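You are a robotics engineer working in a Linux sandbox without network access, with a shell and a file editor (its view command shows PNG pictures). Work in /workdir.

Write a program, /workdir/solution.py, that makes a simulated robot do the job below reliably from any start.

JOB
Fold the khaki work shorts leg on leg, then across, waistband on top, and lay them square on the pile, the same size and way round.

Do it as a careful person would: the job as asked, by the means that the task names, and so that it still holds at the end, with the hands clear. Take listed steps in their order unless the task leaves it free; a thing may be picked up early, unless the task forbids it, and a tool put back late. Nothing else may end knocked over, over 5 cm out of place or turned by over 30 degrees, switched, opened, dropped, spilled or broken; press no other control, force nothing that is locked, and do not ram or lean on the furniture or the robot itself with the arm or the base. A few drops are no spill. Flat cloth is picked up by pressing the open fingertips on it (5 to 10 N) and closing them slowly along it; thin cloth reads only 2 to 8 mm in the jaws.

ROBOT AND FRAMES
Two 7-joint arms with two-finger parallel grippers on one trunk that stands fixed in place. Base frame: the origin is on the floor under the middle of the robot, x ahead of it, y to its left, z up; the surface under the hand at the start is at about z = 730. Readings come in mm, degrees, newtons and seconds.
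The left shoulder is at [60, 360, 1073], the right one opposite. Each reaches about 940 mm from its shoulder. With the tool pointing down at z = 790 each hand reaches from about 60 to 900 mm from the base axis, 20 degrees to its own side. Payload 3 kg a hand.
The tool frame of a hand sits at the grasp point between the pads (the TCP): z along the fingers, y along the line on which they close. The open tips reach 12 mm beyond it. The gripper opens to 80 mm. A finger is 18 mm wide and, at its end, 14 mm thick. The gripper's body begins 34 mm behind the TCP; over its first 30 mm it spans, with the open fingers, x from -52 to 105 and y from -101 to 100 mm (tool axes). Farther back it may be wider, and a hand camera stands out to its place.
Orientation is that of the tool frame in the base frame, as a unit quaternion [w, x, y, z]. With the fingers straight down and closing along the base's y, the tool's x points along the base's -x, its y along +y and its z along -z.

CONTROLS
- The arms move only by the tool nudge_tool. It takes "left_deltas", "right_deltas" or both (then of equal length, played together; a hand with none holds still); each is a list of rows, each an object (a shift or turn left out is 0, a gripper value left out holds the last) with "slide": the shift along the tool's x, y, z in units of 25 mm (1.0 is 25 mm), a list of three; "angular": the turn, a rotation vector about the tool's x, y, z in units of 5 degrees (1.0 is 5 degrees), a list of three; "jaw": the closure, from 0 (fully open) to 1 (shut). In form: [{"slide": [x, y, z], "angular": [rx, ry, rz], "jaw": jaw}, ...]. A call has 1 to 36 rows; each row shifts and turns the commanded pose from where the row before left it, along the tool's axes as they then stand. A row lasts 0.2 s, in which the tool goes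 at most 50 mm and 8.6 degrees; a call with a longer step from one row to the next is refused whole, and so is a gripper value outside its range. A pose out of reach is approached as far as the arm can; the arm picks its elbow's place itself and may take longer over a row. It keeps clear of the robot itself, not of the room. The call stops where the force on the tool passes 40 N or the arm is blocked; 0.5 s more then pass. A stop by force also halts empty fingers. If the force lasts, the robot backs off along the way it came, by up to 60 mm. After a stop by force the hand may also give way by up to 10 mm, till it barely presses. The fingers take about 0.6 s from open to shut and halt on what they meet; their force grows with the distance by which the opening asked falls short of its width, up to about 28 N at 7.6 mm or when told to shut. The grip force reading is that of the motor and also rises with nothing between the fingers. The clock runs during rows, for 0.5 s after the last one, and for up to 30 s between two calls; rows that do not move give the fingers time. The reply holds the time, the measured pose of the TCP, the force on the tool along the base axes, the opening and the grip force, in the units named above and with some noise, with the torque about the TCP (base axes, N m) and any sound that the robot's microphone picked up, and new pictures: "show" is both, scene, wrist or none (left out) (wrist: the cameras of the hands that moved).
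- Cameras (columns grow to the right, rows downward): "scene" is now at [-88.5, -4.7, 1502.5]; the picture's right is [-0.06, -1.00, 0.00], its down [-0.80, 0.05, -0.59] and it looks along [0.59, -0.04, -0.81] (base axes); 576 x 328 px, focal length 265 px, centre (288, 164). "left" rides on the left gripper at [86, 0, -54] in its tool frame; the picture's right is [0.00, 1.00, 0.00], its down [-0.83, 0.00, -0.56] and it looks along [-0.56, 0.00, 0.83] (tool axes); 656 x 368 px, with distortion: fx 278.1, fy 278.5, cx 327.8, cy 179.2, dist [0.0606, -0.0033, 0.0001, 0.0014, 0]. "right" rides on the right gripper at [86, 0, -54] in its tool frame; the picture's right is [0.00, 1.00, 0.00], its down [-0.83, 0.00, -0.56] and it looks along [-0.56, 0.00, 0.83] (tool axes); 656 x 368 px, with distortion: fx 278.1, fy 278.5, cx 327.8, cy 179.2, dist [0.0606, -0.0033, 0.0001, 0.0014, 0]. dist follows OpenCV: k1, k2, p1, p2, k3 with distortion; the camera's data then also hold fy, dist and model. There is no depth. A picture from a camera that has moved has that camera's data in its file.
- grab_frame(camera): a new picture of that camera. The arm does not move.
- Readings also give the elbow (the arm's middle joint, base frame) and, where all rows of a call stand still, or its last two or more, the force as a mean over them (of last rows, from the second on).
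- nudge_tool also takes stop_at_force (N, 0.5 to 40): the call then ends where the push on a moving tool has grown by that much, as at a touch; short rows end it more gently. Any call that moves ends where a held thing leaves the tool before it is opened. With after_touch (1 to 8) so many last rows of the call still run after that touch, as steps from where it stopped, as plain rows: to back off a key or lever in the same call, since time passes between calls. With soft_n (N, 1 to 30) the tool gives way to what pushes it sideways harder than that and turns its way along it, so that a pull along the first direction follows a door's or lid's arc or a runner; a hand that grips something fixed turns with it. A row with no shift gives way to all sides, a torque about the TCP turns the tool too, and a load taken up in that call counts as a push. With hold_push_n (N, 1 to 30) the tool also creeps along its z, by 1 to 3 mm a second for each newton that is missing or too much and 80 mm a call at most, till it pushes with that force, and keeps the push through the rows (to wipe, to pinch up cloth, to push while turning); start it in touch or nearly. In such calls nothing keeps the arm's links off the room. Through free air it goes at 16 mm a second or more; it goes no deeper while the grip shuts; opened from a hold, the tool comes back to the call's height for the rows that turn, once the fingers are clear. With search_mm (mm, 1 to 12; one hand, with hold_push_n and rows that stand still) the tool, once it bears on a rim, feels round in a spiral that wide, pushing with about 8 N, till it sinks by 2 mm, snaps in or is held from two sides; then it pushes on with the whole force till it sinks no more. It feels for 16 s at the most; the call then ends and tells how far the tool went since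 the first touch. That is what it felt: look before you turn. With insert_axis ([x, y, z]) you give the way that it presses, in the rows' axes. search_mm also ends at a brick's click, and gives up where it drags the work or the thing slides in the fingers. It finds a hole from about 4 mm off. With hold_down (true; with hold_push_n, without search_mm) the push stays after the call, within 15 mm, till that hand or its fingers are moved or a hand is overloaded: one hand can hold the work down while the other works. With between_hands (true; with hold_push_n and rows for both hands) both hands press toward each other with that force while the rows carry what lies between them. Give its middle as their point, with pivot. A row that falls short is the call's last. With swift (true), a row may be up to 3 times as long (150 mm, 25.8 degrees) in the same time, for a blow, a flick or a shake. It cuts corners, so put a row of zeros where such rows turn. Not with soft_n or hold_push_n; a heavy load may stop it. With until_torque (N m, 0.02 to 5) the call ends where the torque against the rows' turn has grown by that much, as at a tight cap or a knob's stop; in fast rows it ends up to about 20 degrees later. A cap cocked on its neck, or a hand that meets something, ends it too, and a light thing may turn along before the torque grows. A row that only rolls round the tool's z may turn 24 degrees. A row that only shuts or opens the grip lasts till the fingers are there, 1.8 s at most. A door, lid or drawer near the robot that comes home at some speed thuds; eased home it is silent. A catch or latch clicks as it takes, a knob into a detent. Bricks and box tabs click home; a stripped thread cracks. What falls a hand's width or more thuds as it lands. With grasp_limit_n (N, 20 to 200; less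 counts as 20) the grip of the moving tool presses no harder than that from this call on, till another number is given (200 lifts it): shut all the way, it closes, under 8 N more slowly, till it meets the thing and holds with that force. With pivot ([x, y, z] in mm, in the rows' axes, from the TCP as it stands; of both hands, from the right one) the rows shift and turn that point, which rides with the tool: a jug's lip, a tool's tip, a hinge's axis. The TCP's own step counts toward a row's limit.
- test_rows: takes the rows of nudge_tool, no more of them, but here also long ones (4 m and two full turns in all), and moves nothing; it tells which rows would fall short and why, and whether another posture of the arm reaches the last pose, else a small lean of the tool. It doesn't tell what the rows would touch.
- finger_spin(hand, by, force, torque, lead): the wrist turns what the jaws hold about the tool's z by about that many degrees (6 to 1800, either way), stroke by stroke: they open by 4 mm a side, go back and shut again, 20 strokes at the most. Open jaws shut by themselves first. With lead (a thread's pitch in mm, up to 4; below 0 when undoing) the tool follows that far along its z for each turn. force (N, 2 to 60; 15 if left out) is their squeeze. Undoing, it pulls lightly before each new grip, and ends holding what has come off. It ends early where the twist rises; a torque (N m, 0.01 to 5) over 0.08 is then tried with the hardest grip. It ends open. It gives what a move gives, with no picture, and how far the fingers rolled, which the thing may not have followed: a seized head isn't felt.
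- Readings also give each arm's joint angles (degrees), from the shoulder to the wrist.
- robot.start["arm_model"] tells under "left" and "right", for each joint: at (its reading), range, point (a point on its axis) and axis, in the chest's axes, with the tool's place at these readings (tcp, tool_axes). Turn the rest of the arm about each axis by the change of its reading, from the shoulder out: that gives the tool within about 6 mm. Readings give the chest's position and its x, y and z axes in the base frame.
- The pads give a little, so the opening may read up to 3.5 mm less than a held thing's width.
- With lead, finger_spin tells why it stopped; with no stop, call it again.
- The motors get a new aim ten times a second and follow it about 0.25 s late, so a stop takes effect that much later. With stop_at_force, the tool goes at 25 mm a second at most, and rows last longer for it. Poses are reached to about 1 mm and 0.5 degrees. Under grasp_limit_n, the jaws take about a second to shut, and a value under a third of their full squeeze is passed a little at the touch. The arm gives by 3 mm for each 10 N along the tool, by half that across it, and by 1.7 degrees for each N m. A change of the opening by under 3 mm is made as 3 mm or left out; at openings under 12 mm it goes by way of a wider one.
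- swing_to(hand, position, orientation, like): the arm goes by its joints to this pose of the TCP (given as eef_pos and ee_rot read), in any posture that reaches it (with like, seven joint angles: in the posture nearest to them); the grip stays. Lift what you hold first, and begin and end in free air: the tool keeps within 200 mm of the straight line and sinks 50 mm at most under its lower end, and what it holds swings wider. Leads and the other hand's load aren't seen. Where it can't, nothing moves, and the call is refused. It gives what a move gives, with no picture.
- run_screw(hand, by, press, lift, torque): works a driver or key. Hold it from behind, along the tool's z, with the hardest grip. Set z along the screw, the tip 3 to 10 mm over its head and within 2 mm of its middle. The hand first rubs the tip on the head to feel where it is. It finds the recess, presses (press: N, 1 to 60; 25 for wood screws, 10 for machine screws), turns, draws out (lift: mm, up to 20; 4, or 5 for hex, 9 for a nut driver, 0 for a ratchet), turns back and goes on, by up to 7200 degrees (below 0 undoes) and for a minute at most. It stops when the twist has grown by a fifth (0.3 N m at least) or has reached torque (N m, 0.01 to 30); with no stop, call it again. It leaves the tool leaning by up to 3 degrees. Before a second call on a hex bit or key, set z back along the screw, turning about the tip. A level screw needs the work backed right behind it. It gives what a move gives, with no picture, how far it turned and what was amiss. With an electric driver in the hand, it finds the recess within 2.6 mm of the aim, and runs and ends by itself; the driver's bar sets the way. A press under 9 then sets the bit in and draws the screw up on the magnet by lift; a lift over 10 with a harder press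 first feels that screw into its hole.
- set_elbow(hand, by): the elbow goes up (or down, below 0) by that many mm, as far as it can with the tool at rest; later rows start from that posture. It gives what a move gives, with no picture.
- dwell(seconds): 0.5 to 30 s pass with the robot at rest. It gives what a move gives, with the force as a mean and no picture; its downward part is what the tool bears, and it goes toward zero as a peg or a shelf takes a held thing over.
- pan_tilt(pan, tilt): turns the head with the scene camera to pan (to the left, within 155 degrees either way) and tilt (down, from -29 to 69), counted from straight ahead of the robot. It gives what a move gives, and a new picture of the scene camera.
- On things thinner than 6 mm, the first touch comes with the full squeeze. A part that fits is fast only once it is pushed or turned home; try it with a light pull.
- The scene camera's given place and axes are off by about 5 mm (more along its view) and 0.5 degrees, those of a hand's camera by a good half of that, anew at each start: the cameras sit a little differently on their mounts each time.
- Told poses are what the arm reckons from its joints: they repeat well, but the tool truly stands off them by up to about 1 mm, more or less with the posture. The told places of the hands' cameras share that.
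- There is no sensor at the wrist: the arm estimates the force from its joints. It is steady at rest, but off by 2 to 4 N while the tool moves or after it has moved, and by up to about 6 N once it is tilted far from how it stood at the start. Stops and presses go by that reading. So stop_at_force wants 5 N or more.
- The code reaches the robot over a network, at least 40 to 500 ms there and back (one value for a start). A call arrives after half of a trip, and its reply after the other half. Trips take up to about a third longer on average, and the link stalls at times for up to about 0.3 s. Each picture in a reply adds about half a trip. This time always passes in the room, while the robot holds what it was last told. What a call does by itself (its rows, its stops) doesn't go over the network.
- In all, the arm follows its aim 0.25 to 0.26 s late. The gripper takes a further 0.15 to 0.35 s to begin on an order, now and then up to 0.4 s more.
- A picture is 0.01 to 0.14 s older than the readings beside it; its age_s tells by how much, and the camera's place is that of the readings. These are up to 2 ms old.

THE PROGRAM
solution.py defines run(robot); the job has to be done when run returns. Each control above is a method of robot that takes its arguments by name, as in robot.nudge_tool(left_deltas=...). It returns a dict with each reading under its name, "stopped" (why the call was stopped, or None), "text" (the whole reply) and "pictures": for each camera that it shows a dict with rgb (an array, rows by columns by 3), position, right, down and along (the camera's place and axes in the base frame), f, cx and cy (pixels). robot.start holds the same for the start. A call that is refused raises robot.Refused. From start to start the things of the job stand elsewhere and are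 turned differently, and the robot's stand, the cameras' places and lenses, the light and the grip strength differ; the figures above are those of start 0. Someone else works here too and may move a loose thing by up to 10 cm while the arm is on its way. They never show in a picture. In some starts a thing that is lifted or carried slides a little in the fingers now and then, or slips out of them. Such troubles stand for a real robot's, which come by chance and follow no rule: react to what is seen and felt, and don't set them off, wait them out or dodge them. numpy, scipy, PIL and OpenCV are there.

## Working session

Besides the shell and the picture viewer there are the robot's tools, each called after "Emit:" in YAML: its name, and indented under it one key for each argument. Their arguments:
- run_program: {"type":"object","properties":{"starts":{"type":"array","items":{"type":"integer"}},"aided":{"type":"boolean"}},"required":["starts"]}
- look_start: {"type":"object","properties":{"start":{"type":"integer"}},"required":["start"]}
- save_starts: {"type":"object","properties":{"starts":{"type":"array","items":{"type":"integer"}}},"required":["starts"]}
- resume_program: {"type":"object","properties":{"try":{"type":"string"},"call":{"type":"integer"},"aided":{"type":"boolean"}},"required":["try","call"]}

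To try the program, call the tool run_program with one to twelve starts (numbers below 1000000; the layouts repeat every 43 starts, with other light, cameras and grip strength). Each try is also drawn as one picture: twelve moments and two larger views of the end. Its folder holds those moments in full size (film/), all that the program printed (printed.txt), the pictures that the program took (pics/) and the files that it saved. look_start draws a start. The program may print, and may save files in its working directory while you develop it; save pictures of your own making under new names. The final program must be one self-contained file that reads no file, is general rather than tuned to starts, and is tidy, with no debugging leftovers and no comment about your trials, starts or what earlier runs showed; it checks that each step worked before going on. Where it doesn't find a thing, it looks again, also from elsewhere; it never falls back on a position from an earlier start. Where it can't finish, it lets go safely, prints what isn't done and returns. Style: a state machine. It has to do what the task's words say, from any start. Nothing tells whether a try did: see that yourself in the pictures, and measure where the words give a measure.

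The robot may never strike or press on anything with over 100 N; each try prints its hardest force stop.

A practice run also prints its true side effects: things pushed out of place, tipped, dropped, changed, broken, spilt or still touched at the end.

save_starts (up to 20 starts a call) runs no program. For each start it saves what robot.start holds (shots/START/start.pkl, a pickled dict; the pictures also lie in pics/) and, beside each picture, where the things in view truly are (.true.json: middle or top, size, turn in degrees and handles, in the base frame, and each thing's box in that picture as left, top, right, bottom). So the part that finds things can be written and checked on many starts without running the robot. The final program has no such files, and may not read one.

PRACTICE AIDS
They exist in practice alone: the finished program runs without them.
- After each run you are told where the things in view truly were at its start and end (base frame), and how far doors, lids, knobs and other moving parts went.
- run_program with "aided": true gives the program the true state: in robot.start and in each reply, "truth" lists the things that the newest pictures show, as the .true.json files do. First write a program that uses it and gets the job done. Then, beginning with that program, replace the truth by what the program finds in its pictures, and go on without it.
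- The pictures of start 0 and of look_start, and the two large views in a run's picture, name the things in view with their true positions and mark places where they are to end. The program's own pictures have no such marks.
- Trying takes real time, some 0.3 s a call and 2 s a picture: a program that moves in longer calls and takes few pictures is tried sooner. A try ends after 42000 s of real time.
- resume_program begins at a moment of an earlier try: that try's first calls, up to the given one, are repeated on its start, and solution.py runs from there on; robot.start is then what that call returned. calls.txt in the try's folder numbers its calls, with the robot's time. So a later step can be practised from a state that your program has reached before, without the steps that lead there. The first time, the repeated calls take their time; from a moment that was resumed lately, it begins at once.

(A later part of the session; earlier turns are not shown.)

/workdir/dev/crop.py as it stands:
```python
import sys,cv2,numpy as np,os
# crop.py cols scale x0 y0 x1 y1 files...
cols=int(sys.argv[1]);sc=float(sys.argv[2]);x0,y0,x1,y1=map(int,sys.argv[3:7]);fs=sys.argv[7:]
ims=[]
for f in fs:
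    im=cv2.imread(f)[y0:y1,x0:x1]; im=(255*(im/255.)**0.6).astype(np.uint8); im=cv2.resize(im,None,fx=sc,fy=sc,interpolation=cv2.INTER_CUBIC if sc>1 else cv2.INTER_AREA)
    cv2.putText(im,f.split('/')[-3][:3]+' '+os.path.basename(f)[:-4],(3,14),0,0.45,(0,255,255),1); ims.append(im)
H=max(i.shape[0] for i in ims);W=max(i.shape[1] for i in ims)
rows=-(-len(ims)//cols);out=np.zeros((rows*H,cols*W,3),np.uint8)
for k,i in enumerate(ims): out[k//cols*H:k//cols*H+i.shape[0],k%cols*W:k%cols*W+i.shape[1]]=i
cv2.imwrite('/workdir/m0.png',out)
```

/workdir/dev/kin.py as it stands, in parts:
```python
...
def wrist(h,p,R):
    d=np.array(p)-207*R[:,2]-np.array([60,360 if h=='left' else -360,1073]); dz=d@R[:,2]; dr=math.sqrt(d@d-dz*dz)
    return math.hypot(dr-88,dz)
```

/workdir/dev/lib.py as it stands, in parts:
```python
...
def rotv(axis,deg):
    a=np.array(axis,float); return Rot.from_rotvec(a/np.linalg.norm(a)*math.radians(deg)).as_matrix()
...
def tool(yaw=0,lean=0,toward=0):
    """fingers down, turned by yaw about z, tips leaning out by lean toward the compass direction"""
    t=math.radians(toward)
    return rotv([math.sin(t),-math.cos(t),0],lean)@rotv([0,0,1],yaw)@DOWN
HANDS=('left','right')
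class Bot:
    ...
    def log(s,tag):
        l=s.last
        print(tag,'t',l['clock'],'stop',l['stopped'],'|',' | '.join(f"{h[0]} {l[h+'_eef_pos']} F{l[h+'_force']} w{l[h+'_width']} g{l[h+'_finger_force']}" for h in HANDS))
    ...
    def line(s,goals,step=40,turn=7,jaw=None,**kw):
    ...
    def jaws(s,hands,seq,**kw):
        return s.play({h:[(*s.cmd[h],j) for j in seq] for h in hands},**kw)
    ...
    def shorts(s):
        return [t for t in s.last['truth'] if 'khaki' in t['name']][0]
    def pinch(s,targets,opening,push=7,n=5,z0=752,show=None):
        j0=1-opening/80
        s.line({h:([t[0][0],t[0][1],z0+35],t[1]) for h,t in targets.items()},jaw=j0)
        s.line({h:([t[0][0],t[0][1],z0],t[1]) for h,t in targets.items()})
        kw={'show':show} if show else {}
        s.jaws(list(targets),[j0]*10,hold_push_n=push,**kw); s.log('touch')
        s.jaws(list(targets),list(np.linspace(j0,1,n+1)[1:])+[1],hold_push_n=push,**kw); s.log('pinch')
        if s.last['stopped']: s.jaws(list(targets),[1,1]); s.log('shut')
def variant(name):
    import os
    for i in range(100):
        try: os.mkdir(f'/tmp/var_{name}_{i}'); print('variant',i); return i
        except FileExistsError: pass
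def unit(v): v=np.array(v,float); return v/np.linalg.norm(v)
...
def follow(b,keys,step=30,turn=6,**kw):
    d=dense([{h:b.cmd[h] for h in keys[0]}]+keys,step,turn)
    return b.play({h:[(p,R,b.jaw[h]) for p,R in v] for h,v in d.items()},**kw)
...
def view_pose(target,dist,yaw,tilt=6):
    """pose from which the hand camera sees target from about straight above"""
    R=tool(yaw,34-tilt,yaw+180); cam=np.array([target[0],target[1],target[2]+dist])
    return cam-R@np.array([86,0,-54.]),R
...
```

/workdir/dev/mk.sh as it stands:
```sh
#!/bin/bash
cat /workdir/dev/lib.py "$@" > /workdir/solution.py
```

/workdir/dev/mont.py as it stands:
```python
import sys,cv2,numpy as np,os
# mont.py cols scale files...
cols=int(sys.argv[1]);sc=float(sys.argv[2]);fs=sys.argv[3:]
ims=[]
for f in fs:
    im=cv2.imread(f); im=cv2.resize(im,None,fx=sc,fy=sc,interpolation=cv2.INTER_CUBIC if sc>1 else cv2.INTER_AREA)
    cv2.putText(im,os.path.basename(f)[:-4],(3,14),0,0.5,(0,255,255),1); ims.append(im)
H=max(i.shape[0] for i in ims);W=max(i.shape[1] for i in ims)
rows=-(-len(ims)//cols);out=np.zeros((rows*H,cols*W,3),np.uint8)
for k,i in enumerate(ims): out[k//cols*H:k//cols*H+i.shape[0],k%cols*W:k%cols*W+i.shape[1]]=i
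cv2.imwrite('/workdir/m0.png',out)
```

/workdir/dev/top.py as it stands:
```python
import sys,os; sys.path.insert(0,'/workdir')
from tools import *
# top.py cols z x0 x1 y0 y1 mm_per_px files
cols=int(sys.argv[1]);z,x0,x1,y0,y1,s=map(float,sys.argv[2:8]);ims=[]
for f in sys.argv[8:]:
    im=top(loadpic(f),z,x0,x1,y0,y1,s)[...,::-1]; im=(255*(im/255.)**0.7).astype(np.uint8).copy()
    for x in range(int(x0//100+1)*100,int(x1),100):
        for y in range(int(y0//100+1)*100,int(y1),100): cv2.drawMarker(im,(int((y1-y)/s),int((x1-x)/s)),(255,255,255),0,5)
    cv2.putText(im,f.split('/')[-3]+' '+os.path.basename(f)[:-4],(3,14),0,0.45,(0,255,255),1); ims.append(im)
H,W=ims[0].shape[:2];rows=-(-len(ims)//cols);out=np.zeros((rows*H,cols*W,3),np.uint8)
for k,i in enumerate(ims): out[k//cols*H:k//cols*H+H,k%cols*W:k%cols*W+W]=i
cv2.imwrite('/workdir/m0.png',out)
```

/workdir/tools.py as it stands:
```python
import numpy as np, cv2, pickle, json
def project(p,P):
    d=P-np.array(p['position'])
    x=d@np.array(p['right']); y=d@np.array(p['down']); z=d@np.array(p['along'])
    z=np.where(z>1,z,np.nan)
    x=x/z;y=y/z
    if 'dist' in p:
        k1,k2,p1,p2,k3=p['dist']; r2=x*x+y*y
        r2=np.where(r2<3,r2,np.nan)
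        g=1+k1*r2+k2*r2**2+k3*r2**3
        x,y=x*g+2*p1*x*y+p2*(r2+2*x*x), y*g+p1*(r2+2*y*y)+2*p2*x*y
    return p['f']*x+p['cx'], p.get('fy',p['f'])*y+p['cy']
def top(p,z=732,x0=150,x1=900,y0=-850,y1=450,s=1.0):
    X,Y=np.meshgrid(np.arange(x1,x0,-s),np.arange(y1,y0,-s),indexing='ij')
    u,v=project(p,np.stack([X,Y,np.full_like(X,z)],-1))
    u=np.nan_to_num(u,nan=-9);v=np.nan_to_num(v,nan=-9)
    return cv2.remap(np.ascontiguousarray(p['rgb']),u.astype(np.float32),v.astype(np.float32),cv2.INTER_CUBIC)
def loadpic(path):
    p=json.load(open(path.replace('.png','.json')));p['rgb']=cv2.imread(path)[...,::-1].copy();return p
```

View /workdir/m0.png

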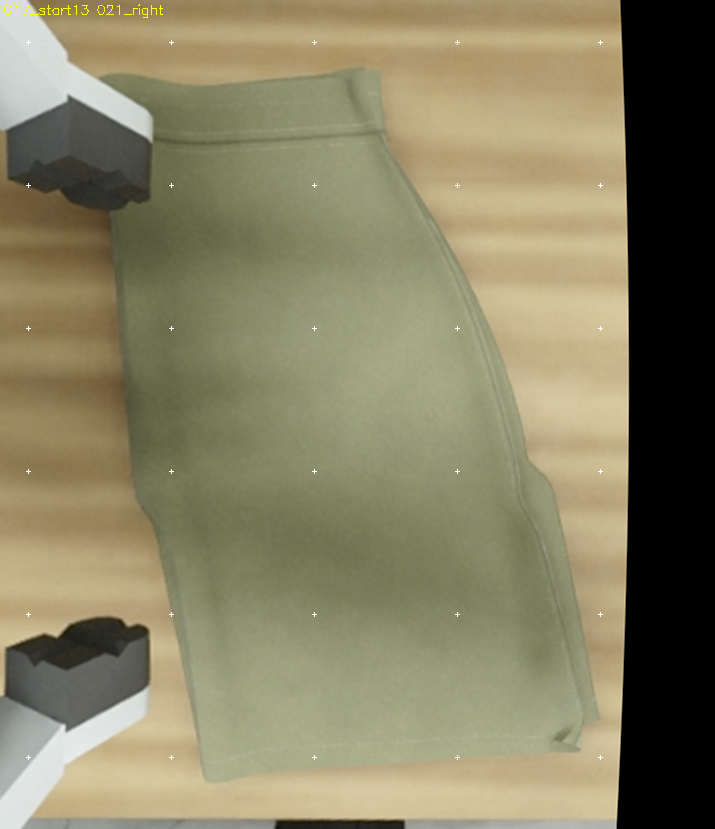

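```bash
cd /workdir; cat > dev/skew.py <<'E'
import sys; sys.path.insert(0,'/workdir/dev')
from kin import *
import json,glob
def poses(c,psi,beta0,tilt=12):
    a=np.array([math.cos(math.radians(psi)),math.sin(math.radians(psi))]); n=np.array([-a[1],a[0]])
    E=np.array(c)-a*110+n*126
    out=[]
    for d in (249,200,150,100,50,0):   # contact line's distance ahead of the left grip, at the left edge
        beta=beta0*min(1,d/200); t=math.radians(psi+beta); m=np.array([math.cos(t),math.sin(t)])
        k=d*math.cos(math.radians(beta))+ (32*math.sin(math.radians(beta)) if d else 0)
        p=np.r_[E+m*k,806+k]
        R=rotv([-m[1],m[0],0],-tilt)@tool(psi+beta-90,35+beta*.8,psi+beta-90)
        out.append((p,R))
    return out
for i in range(20):
    T=[]
    for f in glob.glob(f'shots/{i}/pics/*.true.json'): T+=json.load(open(f))['things']
    g=[t for t in T if 'grey' in t['name']]
    if not g: continue
    c=np.array(g[0]['centre'][:2]); psi=g[0]['yaw']+90; s=f'{i:2d} {c} {psi:5.0f} |'
    for beta in (0,15,25,35):
        dirn=math.radians(psi+90+20); u=np.array([math.cos(dirn),math.sin(dirn)])
        for mv in range(0,400,5):
            w=[wrist('left',p,R) for p,R in poses(c+u*mv,psi,beta)]
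            if max(w)<705: break
        s+=f' b{beta}: {mv:3d} (k{int(np.argmax(w))})'
    print(s)
E
python3 dev/skew.py
```

```text
 0 [ 455. -535.]     1 | b0:  50 (k0) b15:   0 (k0) b25:   0 (k5) b35:   0 (k5)
 1 [ 472. -564.]     0 | b0:  90 (k0) b15:   0 (k0) b25:   0 (k5) b35:   0 (k5)
 2 [ 580. -552.]    -9 | b0: 225 (k0) b15: 130 (k0) b25:  60 (k0) b35:  20 (k3)
 3 [ 584. -673.]    -3 | b0: 275 (k0) b15: 185 (k0) b25: 125 (k3) b35: 120 (k4)
 4 [ 560. -548.]    -1 | b0: 145 (k0) b15:  55 (k0) b25:   0 (k4) b35:   0 (k4)
 5 [ 561. -528.]    -6 | b0: 165 (k0) b15:  70 (k0) b25:   5 (k0) b35:   0 (k4)
 7 [ 563. -534.]    -4 | b0: 155 (k0) b15:  65 (k0) b25:   0 (k0) b35:   0 (k4)
 8 [ 592. -495.]   -21 | b0: 375 (k0) b15: 255 (k0) b25: 140 (k0) b35:  35 (k0)
10 [ 568. -570.]   -10 | b0: 235 (k0) b15: 140 (k0) b25:  70 (k0) b35:  30 (k3)
11 [ 648. -508.]     2 | b0: 170 (k0) b15:  80 (k0) b25:  15 (k0) b35:  10 (k4)
12 [ 480. -546.]   -11 | b0: 140 (k0) b15:  50 (k0) b25:   0 (k0) b35:   0 (k4)
13 [ 552. -502.]    16 | b0:  30 (k0) b15:   0 (k5) b25:   0 (k5) b35:   0 (k5)
14 [ 481. -522.]   -13 | b0: 135 (k0) b15:  40 (k0) b25:   0 (k0) b35:   0 (k4)
15 [ 586. -595.]     2 | b0: 185 (k0) b15:  95 (k0) b25:  50 (k4) b35:  50 (k5)
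16 [ 548. -415.]    17 | b0:   0 (k0) b15:   0 (k5) b25:   0 (k5) b35:   0 (k5)
17 [ 588. -574.]   -22 | b0: 395 (k0) b15: 355 (k0) b25: 235 (k0) b35: 125 (k0)
18 [ 541. -542.]    24 | b0:  30 (k0) b15:  20 (k5) b25:  20 (k5) b35:  20 (k5)
19 [ 556. -546.]     2 | b0: 125 (k0) b15:  35 (k0) b25:   0 (k4) b35:   0 (k5)
```

```bash
cd /workdir; cat > dev/e9.py <<'E'

def run(robot):
    b=Bot(robot); yaw=5; v=variant('e9'); beta0=[25,35][v%2]
    RL=tool(yaw-90,15,yaw-90); RR=tool(yaw+90)
    L=np.array([492,97]); R=np.array([510,-110]); span=np.linalg.norm(L-R)
    b.line({'left':([*L,850],RL),'right':([*R,850],RR)})
    b.pinch({'left':(L,RL),'right':(R,RR)},80,z0=760)
    b.line({'left':([*L,1080],RL),'right':([*R,1080],RR)},step=25); b.log('up')
    psi=16; a=np.array([math.cos(math.radians(psi)),math.sin(math.radians(psi)),0]); n=np.array([-a[1],a[0],0])
    E=np.array([552,-502,0])-a*(139-29)+n*(158-30)
    def at(k,up=0):
        beta=beta0*min(1,k/170); P=rotv([0,0,1],psi+beta)@rotv([1,0,0],-beta)
        p=E+P[:,0]*k+[0,0,804+k+up]
        return {'left':(p,P@tool(-90,35,-90)),'right':(p-P[:,1]*span,P@tool(90))}
    k0=249*math.cos(math.radians(beta0))+32*math.sin(math.radians(beta0))
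    follow(b,[at(k0+10,20)],step=25,show='both'); b.log('over')
    follow(b,[at(k0-20),at(170)],step=20,show='both'); b.log('170')
    follow(b,[at(k) for k in (140,110,85)],step=20,show='both'); b.log('85')
    follow(b,[at(k) for k in (60,40,20,0)],step=20,show='both'); b.log('0')
    b.jaws(HANDS,[0.0,0.0])
    follow(b,[at(0,100)])
    b.line({'left':([560,330,1000],tool()),'right':view_pose([552,-520,780],360,90+psi)},show='both'); print(b.shorts())
E
dev/mk.sh dev/e9.py
```

```text
(no output)
```

Emit:
resume_program:
  try: "017_start13"
  call: 14
  aided: true

```text
start 13: the program ran to its end; ended at 78 s after 13 calls; force stops 0; side effects: none; picture: runs/019_start13/film.png
truly, at the start (base frame, mm): khaki work shorts middle [528.0, 119.0, 733.0], its own corners (two of the hem, then the upper outer ends) [[266.0, 416.0, 736.0], [316.0, -216.0, 736.0], [785.0, -60.0, 737.0], [753.0, 332.0, 741.0]], the middle of its top edge [769.0, 138.0, 732.0], 100% lying open; folded grey shorts middle [552.0, -502.0, 754.0], turned -74.0 degrees; folded blue shorts middle [543.0, -494.0, 738.0], turned -77.0 degrees
truly, at the end (base frame, mm): khaki work shorts middle [520.0, -491.0, 773.0], its own corners (two of the hem, then the upper outer ends) [[566.0, -621.0, 763.0], [612.0, -640.0, 764.0], [682.0, -508.0, 764.0], [676.0, -509.0, 792.0]], the middle of its top edge [649.0, -330.0, 784.0], 31% lying open; folded grey shorts middle [552.0, -502.0, 754.0], turned -74.0 degrees; folded blue shorts middle [543.0, -494.0, 738.0], turned -77.0 degrees
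variant 0
touch t 48.3 stop None | l [491.7, 93.8, 749.2] F[-1.0, -0.8, 4.9] w79.8 g0.0 | r [509.5, -109.9, 747.1] F[-2.4, -2.5, 5.8] w80.0 g0.1
pinch t 53.6 stop None | l [491.6, 92.7, 749.9] F[-1.9, -3.2, 7.8] w9.0 g21.5 | r [510.1, -109.5, 747.5] F[0.1, 1.3, 7.7] w10.7 g20.6
up t 57.0 stop None | l [494.0, 96.4, 1075.8] F[1.0, -1.4, -0.3] w8.7 g21.2 | r [510.5, -108.8, 1076.1] F[0.5, 1.8, -4.0] w9.6 g19.4
over t 60.7 stop None | l [597.8, -246.1, 1073.6] F[-0.1, -1.9, 0.6] w7.8 g19.2 | r [721.9, -386.5, 1163.1] F[-3.3, 1.3, -4.1] w9.0 g18.3
170 t 63.0 stop None | l [539.5, -297.4, 973.5] F[-0.2, -2.3, 0.7] w7.8 g18.9 | r [660.9, -441.0, 1061.2] F[-0.6, 1.1, -3.1] w9.0 g18.2
85 t 66.0 stop None | l [485.7, -369.0, 888.0] F[-0.6, -1.6, 1.5] w7.8 g19.6 | r [582.6, -546.2, 935.7] F[-1.5, 0.6, -1.3] w9.0 g18.4
0 t 69.3 stop None | l [409.9, -409.0, 804.9] F[-0.6, -2.6, 0.1] w7.8 g20.2 | r [467.3, -609.1, 805.1] F[-1.1, 1.6, 0.9] w9.0 g17.8
{'name': 'khaki work shorts', 'centre': [520.0, -491.0, 773.0], 'corners': [[380.0, -401.0, 790.0], [446.0, -659.0, 773.0], [612.0, -640.0, 764.0], [650.0, -326.0, 774.0]], 'top_z': 805.0, 'own_corners': [[566.0, -621.0, 763.0], [612.0, -640.0, 764.0], [682.0, -508.0, 764.0], [676.0, -509.0, 792.0]], 'lies_open': 0.31, 'neck': [649.0, -330.0, 784.0]}
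```

Emit:
resume_program:
  try: "017_start13"
  call: 14
  aided: true

```text
start 13: the program ran to its end; ended at 78 s after 13 calls; force stops 0; side effects: none; picture: runs/020_start13/film.png
truly, at the start (base frame, mm): khaki work shorts middle [528.0, 119.0, 733.0], its own corners (two of the hem, then the upper outer ends) [[266.0, 416.0, 736.0], [316.0, -216.0, 736.0], [785.0, -60.0, 737.0], [753.0, 332.0, 741.0]], the middle of its top edge [769.0, 138.0, 732.0], 100% lying open; folded grey shorts middle [552.0, -502.0, 754.0], turned -74.0 degrees; folded blue shorts middle [543.0, -494.0, 738.0], turned -77.0 degrees
truly, at the end (base frame, mm): khaki work shorts middle [515.0, -492.0, 773.0], its own corners (two of the hem, then the upper outer ends) [[564.0, -622.0, 763.0], [607.0, -643.0, 763.0], [678.0, -504.0, 764.0], [675.0, -501.0, 793.0]], the middle of its top edge [637.0, -323.0, 780.0], 30% lying open; folded grey shorts middle [552.0, -502.0, 754.0], turned -74.0 degrees; folded blue shorts middle [543.0, -494.0, 738.0], turned -77.0 degrees
variant 1
touch t 48.3 stop None | l [491.7, 93.8, 749.2] F[-1.0, -0.8, 4.9] w79.8 g0.0 | r [509.5, -109.9, 747.1] F[-2.4, -2.5, 5.8] w80.0 g0.1
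pinch t 53.6 stop None | l [491.6, 92.7, 749.9] F[-1.9, -3.2, 7.8] w9.0 g21.5 | r [510.1, -109.5, 747.5] F[0.1, 1.3, 7.7] w10.7 g20.6
up t 57.0 stop None | l [494.0, 96.4, 1075.8] F[1.0, -1.4, -0.3] w8.7 g21.2 | r [510.5, -108.8, 1076.1] F[0.5, 1.8, -4.0] w9.6 g19.4
over t 60.5 stop None | l [556.9, -228.1, 1056.5] F[0.3, -0.8, 1.8] w7.8 g18.9 | r [688.3, -335.0, 1176.3] F[-3.2, 0.4, -5.7] w9.0 g18.0
170 t 62.5 stop None | l [518.1, -277.7, 974.3] F[-1.2, -1.6, 2.4] w7.8 g18.6 | r [649.6, -384.7, 1093.9] F[-3.5, 0.5, -3.8] w9.0 g17.8
85 t 65.7 stop None | l [481.6, -363.0, 887.7] F[-0.7, -3.2, 2.1] w7.8 g19.3 | r [591.1, -528.2, 951.4] F[-1.9, 1.1, -2.8] w9.0 g18.1
0 t 69.0 stop None | l [410.5, -408.8, 805.3] F[0.3, -2.7, 0.7] w7.5 g19.6 | r [467.7, -608.2, 805.9] F[0.8, 1.1, 2.5] w8.7 g17.3
{'name': 'khaki work shorts', 'centre': [515.0, -492.0, 773.0], 'corners': [[378.0, -401.0, 791.0], [445.0, -656.0, 777.0], [607.0, -643.0, 763.0], [637.0, -323.0, 780.0]], 'top_z': 812.0, 'own_corners': [[564.0, -622.0, 763.0], [607.0, -643.0, 763.0], [678.0, -504.0, 764.0], [675.0, -501.0, 793.0]], 'lies_open': 0.3, 'neck': [637.0, -323.0, 780.0]}
```

```bash
cd /workdir; ls runs/019_start13/pics | grep png | tr '\n' ' '; python3 dev/top.py 2 775 340 760 -740 -280 0.7 $(ls runs/019_start13/pics/*_right.png | tail -1) $(ls runs/020_start13/pics/*_right.png | tail -1); cp m0.png m1.png;  python3 dev/crop.py 5 1.0 290 40 560 260 $(ls runs/019_start13/pics/*_scene.png | tail -5) $(ls runs/020_start13/pics/*_scene.png | tail -5)
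```

```text
022_left.png 022_right.png 022_scene.png 031_left.png 031_right.png 031_scene.png 032_left.png 032_right.png 032_scene.png 033_left.png 033_right.png 033_scene.png 034_left.png 034_right.png 034_scene.png 037_left.png 037_right.png 037_scene.png 
```

View /workdir/m1.png

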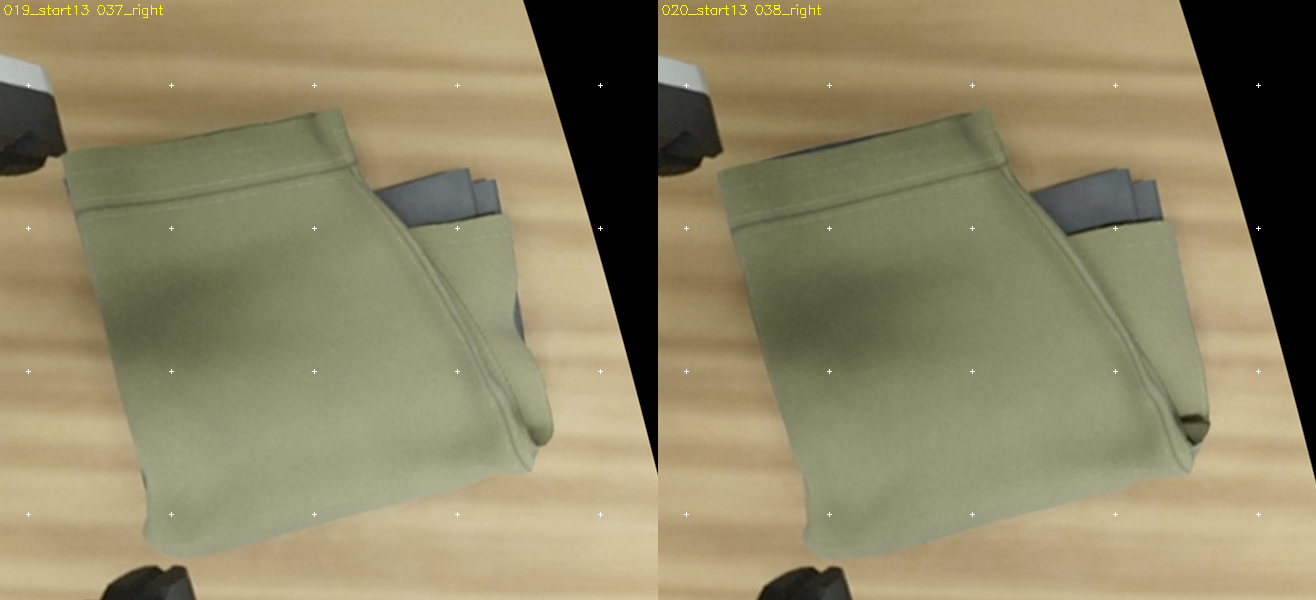

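View /workdir/m0.png

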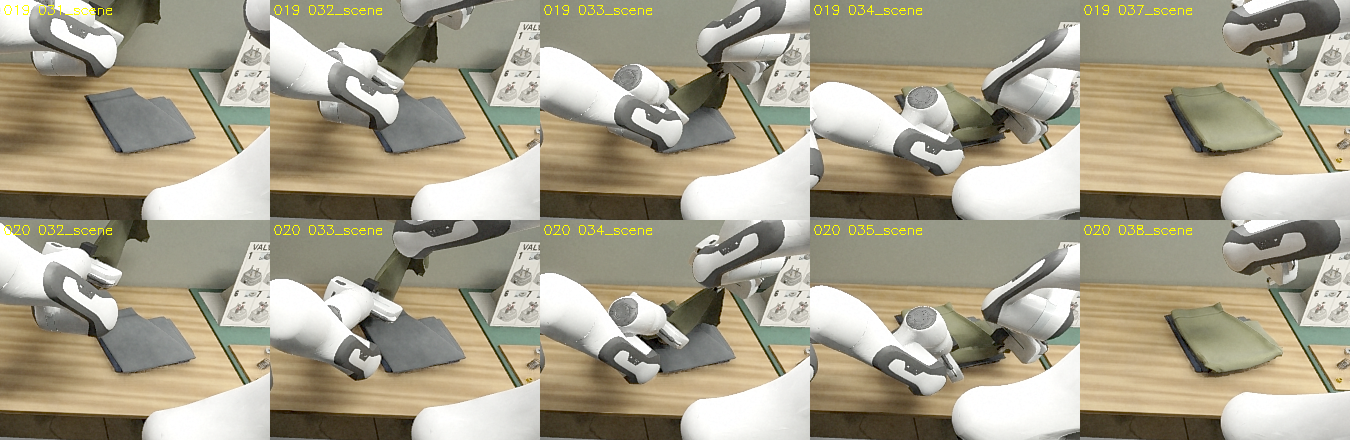

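```bash
cd /workdir; cat > dev/e10.py <<'E'

def run(robot):
    b=Bot(robot)
    b.line({'left':([560,400,1080],tool()),'right':([560,-400,1080],tool())})
    b.last=robot.pan_tilt(pan=-14,tilt=52)
    T=b.last['truth']; print(T)
    g=[t for t in T if 'grey' in t['name']][0]; c=g['centre']; psi=g['yaw']+90
    hl,hr,wr,wl=[np.array(c[:2]) for c in b.shorts()['own_corners']]
    b.line({'right':view_pose([c[0],c[1],762],430,90+psi,9)},show='wrist')
    a=unit((hl+hr)/2-(wl+wr)/2); n=unit(hl-hr); yaw=math.degrees(math.atan2(n[1],n[0]))-90
    al=40; out=n*math.cos(math.radians(al))+a*math.sin(math.radians(al))
    W=wl+a*22; H=hl-out*12
    RL=tool(yaw,15,yaw); RR0=tool(yaw+al,15,yaw+al)
    b.line({'left':([*(W+a*20),900],RL),'right':([450,0,950],RR0)})
    b.line({'left':([*(W+a*20),850],RL),'right':([*(H-out*20),850],RR0)},show='both')
E
dev/mk.sh dev/e10.py
```

```text
(no output)
```

Emit:
run_program:
  starts: [0,1,2,3,5,6,8,9,11,16,17,18]
  aided: true

```text
start 0: the program ran to its end; ended at 14 s after 5 calls; force stops 0; side effects: none; picture: runs/021_start0/film.png
truly, at the start (base frame, mm): khaki work shorts middle [533.0, -30.0, 733.0], its own corners (two of the hem, then the upper outer ends) [[279.0, 274.0, 737.0], [312.0, -359.0, 736.0], [785.0, -215.0, 737.0], [764.0, 177.0, 741.0]], the middle of its top edge [775.0, -17.0, 732.0], 100% lying open; folded grey shorts middle [455.0, -535.0, 754.0], turned -89.0 degrees; folded blue shorts middle [447.0, -537.0, 738.0], turned -92.0 degrees
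truly, at the end (base frame, mm): khaki work shorts middle [533.0, -30.0, 733.0], its own corners (two of the hem, then the upper outer ends) [[279.0, 274.0, 737.0], [312.0, -359.0, 736.0], [785.0, -215.0, 737.0], [764.0, 177.0, 741.0]], the middle of its top edge [775.0, -17.0, 732.0], 100% lying open
[{'name': 'khaki work shorts', 'centre': [533.0, -30.0, 733.0], 'corners': [[279.0, 274.0, 737.0], [312.0, -359.0, 736.0], [785.0, -215.0, 737.0], [764.0, 177.0, 741.0]], 'top_z': 748.0, 'own_corners': [[279.0, 274.0, 737.0], [312.0, -359.0, 736.0], [785.0, -215.0, 737.0], [764.0, 177.0, 741.0]], 'lies_open': 1.0, 'neck': [775.0, -17.0, 732.0]}, {'name': 'folded grey shorts', 'centre': [455.0, -535.0, 754.0], 'size': [317.0, 278.0, 16.0], 'yaw': -89.0, 'tilt': 0, 'foot_top_z': [746.0, 762.0]}, {'name': 'folded blue shorts', 'centre': [447.0, -537.0, 738.0], 'size': [317.0, 278.0, 16.0], 'yaw': -92.0, 'tilt': 0, 'foot_top_z': [727.0, 748.0]}]

start 1: the program ran to its end; ended at 14 s after 5 calls; force stops 0; side effects: none; picture: runs/021_start1/film.png
truly, at the start (base frame, mm): khaki work shorts middle [537.0, 79.0, 733.0], its own corners (two of the hem, then the upper outer ends) [[258.0, 360.0, 736.0], [345.0, -268.0, 736.0], [804.0, -84.0, 737.0], [749.0, 305.0, 741.0]], the middle of its top edge [777.0, 112.0, 732.0], 100% lying open; folded grey shorts middle [472.0, -564.0, 754.0], turned -90.0 degrees; folded blue shorts middle [464.0, -565.0, 738.0], turned -93.0 degrees
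truly, at the end (base frame, mm): khaki work shorts middle [537.0, 79.0, 733.0], its own corners (two of the hem, then the upper outer ends) [[258.0, 360.0, 736.0], [345.0, -268.0, 736.0], [804.0, -84.0, 737.0], [749.0, 305.0, 741.0]], the middle of its top edge [777.0, 112.0, 732.0], 100% lying open
[{'name': 'khaki work shorts', 'centre': [537.0, 79.0, 733.0], 'corners': [[258.0, 360.0, 736.0], [345.0, -268.0, 736.0], [804.0, -84.0, 737.0], [749.0, 305.0, 741.0]], 'top_z': 749.0, 'own_corners': [[258.0, 360.0, 736.0], [345.0, -268.0, 736.0], [804.0, -84.0, 737.0], [749.0, 305.0, 741.0]], 'lies_open': 1.0, 'neck': [777.0, 112.0, 732.0]}, {'name': 'folded grey shorts', 'centre': [472.0, -564.0, 754.0], 'size': [317.0, 278.0, 16.0], 'yaw': -90.0, 'tilt': 0, 'foot_top_z': [746.0, 762.0]}, {'name': 'folded blue shorts', 'centre': [464.0, -565.0, 738.0], 'size': [317.0, 278.0, 16.0], 'yaw': -93.0, 'tilt': 0, 'foot_top_z': [727.0, 748.0]}]

start 2: the program ran to its end; ended at 15 s after 5 calls; force stops 0; side effects: none; picture: runs/021_start2/film.png
truly, at the start (base frame, mm): khaki work shorts middle [533.0, 20.0, 733.0], its own corners (two of the hem, then the upper outer ends) [[279.0, 324.0, 737.0], [312.0, -309.0, 736.0], [785.0, -165.0, 737.0], [763.0, 227.0, 741.0]], the middle of its top edge [775.0, 33.0, 732.0], 100% lying open; folded grey shorts middle [580.0, -552.0, 754.0], turned -99.0 degrees; folded blue shorts middle [576.0, -544.0, 738.0], turned -102.0 degrees
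truly, at the end (base frame, mm): khaki work shorts middle [533.0, 20.0, 733.0], its own corners (two of the hem, then the upper outer ends) [[279.0, 324.0, 737.0], [312.0, -309.0, 736.0], [785.0, -165.0, 737.0], [763.0, 227.0, 741.0]], the middle of its top edge [775.0, 33.0, 732.0], 100% lying open
[{'name': 'khaki work shorts', 'centre': [533.0, 20.0, 733.0], 'corners': [[279.0, 324.0, 737.0], [312.0, -309.0, 736.0], [785.0, -165.0, 737.0], [763.0, 227.0, 741.0]], 'top_z': 748.0, 'own_corners': [[279.0, 324.0, 737.0], [312.0, -309.0, 736.0], [785.0, -165.0, 737.0], [763.0, 227.0, 741.0]], 'lies_open': 1.0, 'neck': [775.0, 33.0, 732.0]}, {'name': 'folded grey shorts', 'centre': [580.0, -552.0, 754.0], 'size': [317.0, 278.0, 16.0], 'yaw': -99.0, 'tilt': 0, 'foot_top_z': [746.0, 762.0]}, {'name': 'folded blue shorts', 'centre': [576.0, -544.0, 738.0], 'size': [317.0, 278.0, 16.0], 'yaw': -102.0, 'tilt': 0, 'foot_top_z': [727.0, 748.0]}]

start 3: the program ran to its end; ended at 14 s after 5 calls; force stops 0; side effects: none; picture: runs/021_start3/film.png
truly, at the start (base frame, mm): khaki work shorts middle [533.0, -80.0, 733.0], its own corners (two of the hem, then the upper outer ends) [[279.0, 224.0, 737.0], [312.0, -409.0, 736.0], [785.0, -265.0, 737.0], [763.0, 127.0, 741.0]], the middle of its top edge [775.0, -67.0, 732.0], 100% lying open; folded grey shorts middle [584.0, -673.0, 754.0], turned -93.0 degrees; folded blue shorts middle [575.0, -669.0, 738.0], turned -96.0 degrees
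truly, at the end (base frame, mm): khaki work shorts middle [533.0, -80.0, 733.0], its own corners (two of the hem, then the upper outer ends) [[279.0, 224.0, 737.0], [312.0, -409.0, 736.0], [785.0, -265.0, 737.0], [763.0, 127.0, 741.0]], the middle of its top edge [775.0, -67.0, 732.0], 100% lying open
[{'name': 'khaki work shorts', 'centre': [533.0, -80.0, 733.0], 'corners': [[279.0, 224.0, 737.0], [312.0, -409.0, 736.0], [785.0, -265.0, 737.0], [763.0, 127.0, 741.0]], 'top_z': 748.0, 'own_corners': [[279.0, 224.0, 737.0], [312.0, -409.0, 736.0], [785.0, -265.0, 737.0], [763.0, 127.0, 741.0]], 'lies_open': 1.0, 'neck': [775.0, -67.0, 732.0]}, {'name': 'folded grey shorts', 'centre': [584.0, -673.0, 754.0], 'size': [317.0, 278.0, 16.0], 'yaw': -93.0, 'tilt': 0, 'foot_top_z': [746.0, 762.0]}, {'name': 'folded blue shorts', 'centre': [575.0, -669.0, 738.0], 'size': [317.0, 278.0, 16.0], 'yaw': -96.0, 'tilt': 0, 'foot_top_z': [727.0, 748.0]}]

start 5: the program ran to its end; ended at 13 s after 5 calls; force stops 0; side effects: none; picture: runs/021_start5/film.png
truly, at the start (base frame, mm): khaki work shorts middle [617.0, 83.0, 733.0], its own corners (two of the hem, then the upper outer ends) [[361.0, 385.0, 736.0], [399.0, -248.0, 736.0], [870.0, -100.0, 737.0], [846.0, 292.0, 741.0]], the middle of its top edge [859.0, 98.0, 732.0], 100% lying open; folded grey shorts middle [561.0, -528.0, 754.0], turned -96.0 degrees; folded blue shorts middle [555.0, -521.0, 738.0], turned -99.0 degrees
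truly, at the end (base frame, mm): khaki work shorts middle [617.0, 83.0, 733.0], its own corners (two of the hem, then the upper outer ends) [[361.0, 385.0, 736.0], [399.0, -248.0, 736.0], [870.0, -100.0, 737.0], [846.0, 292.0, 741.0]], the middle of its top edge [859.0, 98.0, 732.0], 100% lying open
[{'name': 'khaki work shorts', 'centre': [617.0, 83.0, 733.0], 'corners': [[361.0, 385.0, 736.0], [399.0, -248.0, 736.0], [870.0, -100.0, 737.0], [846.0, 292.0, 741.0]], 'top_z': 749.0, 'own_corners': [[361.0, 385.0, 736.0], [399.0, -248.0, 736.0], [870.0, -100.0, 737.0], [846.0, 292.0, 741.0]], 'lies_open': 1.0, 'neck': [859.0, 98.0, 732.0]}, {'name': 'folded grey shorts', 'centre': [561.0, -528.0, 754.0], 'size': [317.0, 278.0, 16.0], 'yaw': -96.0, 'tilt': 0, 'foot_top_z': [746.0, 762.0]}, {'name': 'folded blue shorts', 'centre': [555.0, -521.0, 738.0], 'size': [317.0, 278.0, 16.0], 'yaw': -99.0, 'tilt': 0, 'foot_top_z': [727.0, 748.0]}]

start 6: the program ran to its end; ended at 15 s after 5 calls; force stops 0; side effects: none; picture: runs/021_start6/film.png
truly, at the start (base frame, mm): khaki work shorts middle [583.0, -30.0, 733.0], its own corners (two of the hem, then the upper outer ends) [[329.0, 274.0, 737.0], [362.0, -359.0, 736.0], [835.0, -215.0, 737.0], [813.0, 177.0, 741.0]], the middle of its top edge [825.0, -17.0, 732.0], 100% lying open
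truly, at the end (base frame, mm): khaki work shorts middle [583.0, -30.0, 733.0], its own corners (two of the hem, then the upper outer ends) [[329.0, 274.0, 737.0], [362.0, -359.0, 736.0], [835.0, -215.0, 737.0], [813.0, 177.0, 741.0]], the middle of its top edge [825.0, -17.0, 732.0], 100% lying open
[{'name': 'khaki work shorts', 'centre': [583.0, -30.0, 733.0], 'corners': [[329.0, 274.0, 737.0], [362.0, -359.0, 736.0], [835.0, -215.0, 737.0], [813.0, 177.0, 741.0]], 'top_z': 748.0, 'own_corners': [[329.0, 274.0, 737.0], [362.0, -359.0, 736.0], [835.0, -215.0, 737.0], [813.0, 177.0, 741.0]], 'lies_open': 1.0, 'neck': [825.0, -17.0, 732.0]}, {'name': 'folded grey shorts', 'centre': [595.0, -625.0, 754.0], 'size': [317.0, 278.0, 16.0], 'yaw': -84.0, 'tilt': 0, 'foot_top_z': [746.0, 762.0]}, {'name': 'folded blue shorts', 'centre': [588.0, -623.0, 738.0], 'size': [317.0, 278.0, 16.0], 'yaw': -86.0, 'tilt': 0, 'foot_top_z': [727.0, 748.0]}]

start 8: the program ran to its end; ended at 15 s after 5 calls; force stops 0; side effects: none; picture: runs/021_start8/film.png
truly, at the start (base frame, mm): khaki work shorts middle [533.0, 70.0, 733.0], its own corners (two of the hem, then the upper outer ends) [[279.0, 374.0, 737.0], [312.0, -259.0, 736.0], [785.0, -115.0, 737.0], [763.0, 277.0, 741.0]], the middle of its top edge [775.0, 83.0, 732.0], 100% lying open; folded grey shorts middle [592.0, -495.0, 754.0], turned -111.0 degrees; folded blue shorts middle [597.0, -481.0, 738.0], turned -114.0 degrees
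truly, at the end (base frame, mm): khaki work shorts middle [533.0, 70.0, 733.0], its own corners (two of the hem, then the upper outer ends) [[279.0, 374.0, 737.0], [312.0, -259.0, 736.0], [785.0, -115.0, 737.0], [763.0, 277.0, 741.0]], the middle of its top edge [775.0, 83.0, 732.0], 100% lying open
[{'name': 'khaki work shorts', 'centre': [533.0, 70.0, 733.0], 'corners': [[279.0, 374.0, 737.0], [312.0, -259.0, 736.0], [785.0, -115.0, 737.0], [763.0, 277.0, 741.0]], 'top_z': 748.0, 'own_corners': [[279.0, 374.0, 737.0], [312.0, -259.0, 736.0], [785.0, -115.0, 737.0], [763.0, 277.0, 741.0]], 'lies_open': 1.0, 'neck': [775.0, 83.0, 732.0]}, {'name': 'folded grey shorts', 'centre': [592.0, -495.0, 754.0], 'size': [317.0, 278.0, 16.0], 'yaw': -111.0, 'tilt': 0, 'foot_top_z': [746.0, 762.0]}, {'name': 'folded blue shorts', 'centre': [597.0, -481.0, 738.0], 'size': [317.0, 278.0, 16.0], 'yaw': -114.0, 'tilt': 0, 'foot_top_z': [727.0, 748.0]}]

start 9: the program ran to its end; ended at 16 s after 5 calls; force stops 0; side effects: none; picture: runs/021_start9/film.png
truly, at the start (base frame, mm): khaki work shorts middle [523.0, 127.0, 733.0], its own corners (two of the hem, then the upper outer ends) [[282.0, 442.0, 737.0], [289.0, -192.0, 737.0], [767.0, -68.0, 737.0], [762.0, 324.0, 741.0]], the middle of its top edge [765.0, 130.0, 732.0], 100% lying open
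truly, at the end (base frame, mm): khaki work shorts middle [523.0, 127.0, 733.0], its own corners (two of the hem, then the upper outer ends) [[282.0, 442.0, 737.0], [289.0, -192.0, 737.0], [767.0, -68.0, 737.0], [762.0, 324.0, 741.0]], the middle of its top edge [765.0, 130.0, 732.0], 100% lying open
[{'name': 'khaki work shorts', 'centre': [523.0, 127.0, 733.0], 'corners': [[282.0, 442.0, 737.0], [289.0, -192.0, 737.0], [767.0, -68.0, 737.0], [762.0, 324.0, 741.0]], 'top_z': 749.0, 'own_corners': [[282.0, 442.0, 737.0], [289.0, -192.0, 737.0], [767.0, -68.0, 737.0], [762.0, 324.0, 741.0]], 'lies_open': 1.0, 'neck': [765.0, 130.0, 732.0]}, {'name': 'folded grey shorts', 'centre': [563.0, -493.0, 754.0], 'size': [317.0, 278.0, 16.0], 'yaw': -70.0, 'tilt': 0, 'foot_top_z': [746.0, 762.0]}, {'name': 'folded blue shorts', 'centre': [551.0, -483.0, 738.0], 'size': [317.0, 278.0, 16.0], 'yaw': -73.0, 'tilt': 0, 'foot_top_z': [727.0, 748.0]}]

start 11: the program ran to its end; ended at 13 s after 5 calls; force stops 0; side effects: none; picture: runs/021_start11/film.png
truly, at the start (base frame, mm): khaki work shorts middle [583.0, 70.0, 733.0], its own corners (two of the hem, then the upper outer ends) [[329.0, 374.0, 737.0], [362.0, -259.0, 736.0], [835.0, -115.0, 737.0], [813.0, 277.0, 741.0]], the middle of its top edge [825.0, 83.0, 732.0], 100% lying open; folded grey shorts middle [648.0, -508.0, 754.0], turned -88.0 degrees; folded blue shorts middle [640.0, -509.0, 738.0], turned -90.0 degrees
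truly, at the end (base frame, mm): khaki work shorts middle [583.0, 70.0, 733.0], its own corners (two of the hem, then the upper outer ends) [[329.0, 374.0, 737.0], [362.0, -259.0, 736.0], [835.0, -115.0, 737.0], [813.0, 277.0, 741.0]], the middle of its top edge [825.0, 83.0, 732.0], 100% lying open
[{'name': 'khaki work shorts', 'centre': [583.0, 70.0, 733.0], 'corners': [[329.0, 374.0, 737.0], [362.0, -259.0, 736.0], [835.0, -115.0, 737.0], [813.0, 277.0, 741.0]], 'top_z': 748.0, 'own_corners': [[329.0, 374.0, 737.0], [362.0, -259.0, 736.0], [835.0, -115.0, 737.0], [813.0, 277.0, 741.0]], 'lies_open': 1.0, 'neck': [825.0, 83.0, 732.0]}, {'name': 'folded grey shorts', 'centre': [648.0, -508.0, 754.0], 'size': [317.0, 278.0, 16.0], 'yaw': -88.0, 'tilt': 0, 'foot_top_z': [746.0, 762.0]}, {'name': 'folded blue shorts', 'centre': [640.0, -509.0, 738.0], 'size': [317.0, 278.0, 16.0], 'yaw': -90.0, 'tilt': 0, 'foot_top_z': [727.0, 748.0]}]

start 16: the program ran to its end; ended at 14 s after 5 calls; force stops 0; side effects: none; picture: runs/021_start16/film.png
truly, at the start (base frame, mm): khaki work shorts middle [583.0, 120.0, 733.0], its own corners (two of the hem, then the upper outer ends) [[329.0, 424.0, 737.0], [362.0, -209.0, 736.0], [835.0, -65.0, 737.0], [813.0, 327.0, 741.0]], the middle of its top edge [825.0, 133.0, 732.0], 100% lying open; folded grey shorts middle [548.0, -415.0, 754.0], turned -73.0 degrees; folded blue shorts middle [539.0, -407.0, 738.0], turned -76.0 degrees
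truly, at the end (base frame, mm): khaki work shorts middle [583.0, 120.0, 733.0], its own corners (two of the hem, then the upper outer ends) [[329.0, 424.0, 737.0], [362.0, -209.0, 736.0], [835.0, -65.0, 737.0], [813.0, 327.0, 741.0]], the middle of its top edge [825.0, 133.0, 732.0], 100% lying open
[{'name': 'khaki work shorts', 'centre': [583.0, 120.0, 733.0], 'corners': [[329.0, 424.0, 737.0], [362.0, -209.0, 736.0], [835.0, -65.0, 737.0], [813.0, 327.0, 741.0]], 'top_z': 748.0, 'own_corners': [[329.0, 424.0, 737.0], [362.0, -209.0, 736.0], [835.0, -65.0, 737.0], [813.0, 327.0, 741.0]], 'lies_open': 1.0, 'neck': [825.0, 133.0, 732.0]}, {'name': 'folded grey shorts', 'centre': [548.0, -415.0, 754.0], 'size': [317.0, 278.0, 16.0], 'yaw': -73.0, 'tilt': 0, 'foot_top_z': [746.0, 762.0]}, {'name': 'folded blue shorts', 'centre': [539.0, -407.0, 738.0], 'size': [317.0, 278.0, 16.0], 'yaw': -76.0, 'tilt': 0, 'foot_top_z': [727.0, 748.0]}]

start 17: the program ran to its end; ended at 12 s after 5 calls; force stops 0; side effects: none; picture: runs/021_start17/film.png
truly, at the start (base frame, mm): khaki work shorts middle [533.0, 20.0, 733.0], its own corners (two of the hem, then the upper outer ends) [[279.0, 324.0, 737.0], [312.0, -309.0, 736.0], [785.0, -165.0, 737.0], [763.0, 227.0, 741.0]], the middle of its top edge [775.0, 33.0, 732.0], 100% lying open; folded grey shorts middle [588.0, -574.0, 754.0], turned -112.0 degrees; folded blue shorts middle [594.0, -559.0, 738.0], turned -115.0 degrees
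truly, at the end (base frame, mm): khaki work shorts middle [533.0, 20.0, 733.0], its own corners (two of the hem, then the upper outer ends) [[279.0, 324.0, 737.0], [312.0, -309.0, 736.0], [785.0, -165.0, 737.0], [763.0, 227.0, 741.0]], the middle of its top edge [775.0, 33.0, 732.0], 100% lying open
[{'name': 'khaki work shorts', 'centre': [533.0, 20.0, 733.0], 'corners': [[279.0, 324.0, 737.0], [312.0, -309.0, 736.0], [785.0, -165.0, 737.0], [763.0, 227.0, 741.0]], 'top_z': 748.0, 'own_corners': [[279.0, 324.0, 737.0], [312.0, -309.0, 736.0], [785.0, -165.0, 737.0], [763.0, 227.0, 741.0]], 'lies_open': 1.0, 'neck': [775.0, 33.0, 732.0]}, {'name': 'folded grey shorts', 'centre': [588.0, -574.0, 754.0], 'size': [317.0, 278.0, 16.0], 'yaw': -112.0, 'tilt': 0, 'foot_top_z': [746.0, 762.0]}, {'name': 'folded blue shorts', 'centre': [594.0, -559.0, 738.0], 'size': [317.0, 278.0, 16.0], 'yaw': -115.0, 'tilt': 0, 'foot_top_z': [727.0, 748.0]}]

start 18: the program ran to its end; ended at 14 s after 5 calls; force stops 0; side effects: none; picture: runs/021_start18/film.png
truly, at the start (base frame, mm): khaki work shorts middle [533.0, 20.0, 733.0], its own corners (two of the hem, then the upper outer ends) [[279.0, 324.0, 737.0], [312.0, -309.0, 736.0], [785.0, -165.0, 737.0], [763.0, 227.0, 741.0]], the middle of its top edge [775.0, 33.0, 732.0], 100% lying open; folded grey shorts middle [541.0, -542.0, 754.0], turned -66.0 degrees; folded blue shorts middle [525.0, -530.0, 738.0], turned -68.0 degrees
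truly, at the end (base frame, mm): khaki work shorts middle [533.0, 20.0, 733.0], its own corners (two of the hem, then the upper outer ends) [[279.0, 324.0, 737.0], [312.0, -309.0, 736.0], [785.0, -165.0, 737.0], [763.0, 227.0, 741.0]], the middle of its top edge [775.0, 33.0, 732.0], 100% lying open
[{'name': 'khaki work shorts', 'centre': [533.0, 20.0, 733.0], 'corners': [[279.0, 324.0, 737.0], [312.0, -309.0, 736.0], [785.0, -165.0, 737.0], [763.0, 227.0, 741.0]], 'top_z': 748.0, 'own_corners': [[279.0, 324.0, 737.0], [312.0, -309.0, 736.0], [785.0, -165.0, 737.0], [763.0, 227.0, 741.0]], 'lies_open': 1.0, 'neck': [775.0, 33.0, 732.0]}, {'name': 'folded grey shorts', 'centre': [541.0, -542.0, 754.0], 'size': [317.0, 278.0, 16.0], 'yaw': -66.0, 'tilt': 0, 'foot_top_z': [746.0, 762.0]}, {'name': 'folded blue shorts', 'centre': [525.0, -530.0, 738.0], 'size': [317.0, 278.0, 16.0], 'yaw': -68.0, 'tilt': 0, 'foot_top_z': [727.0, 748.0]}]
```

```bash
cd /workdir; ls runs/021_start0/pics | grep png | tr '\n' ' '; python3 dev/mont.py 3 0.8 $(for s in 0 1 2 3 5 6 8 9 11 16 17 18; do ls runs/021_start$s/pics/*_scene.png | sed -n 2p; done); cp m0.png m1.png; python3 dev/mont.py 3 0.7 $(for s in 0 1 2 3 5 6 8 9 11 16 17 18; do ls runs/021_start$s/pics/*_right.png | sed -n 2p; done)
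```

```text
000_left.png 000_right.png 000_scene.png 002_scene.png 003_right.png 006_left.png 006_right.png 006_scene.png 
```

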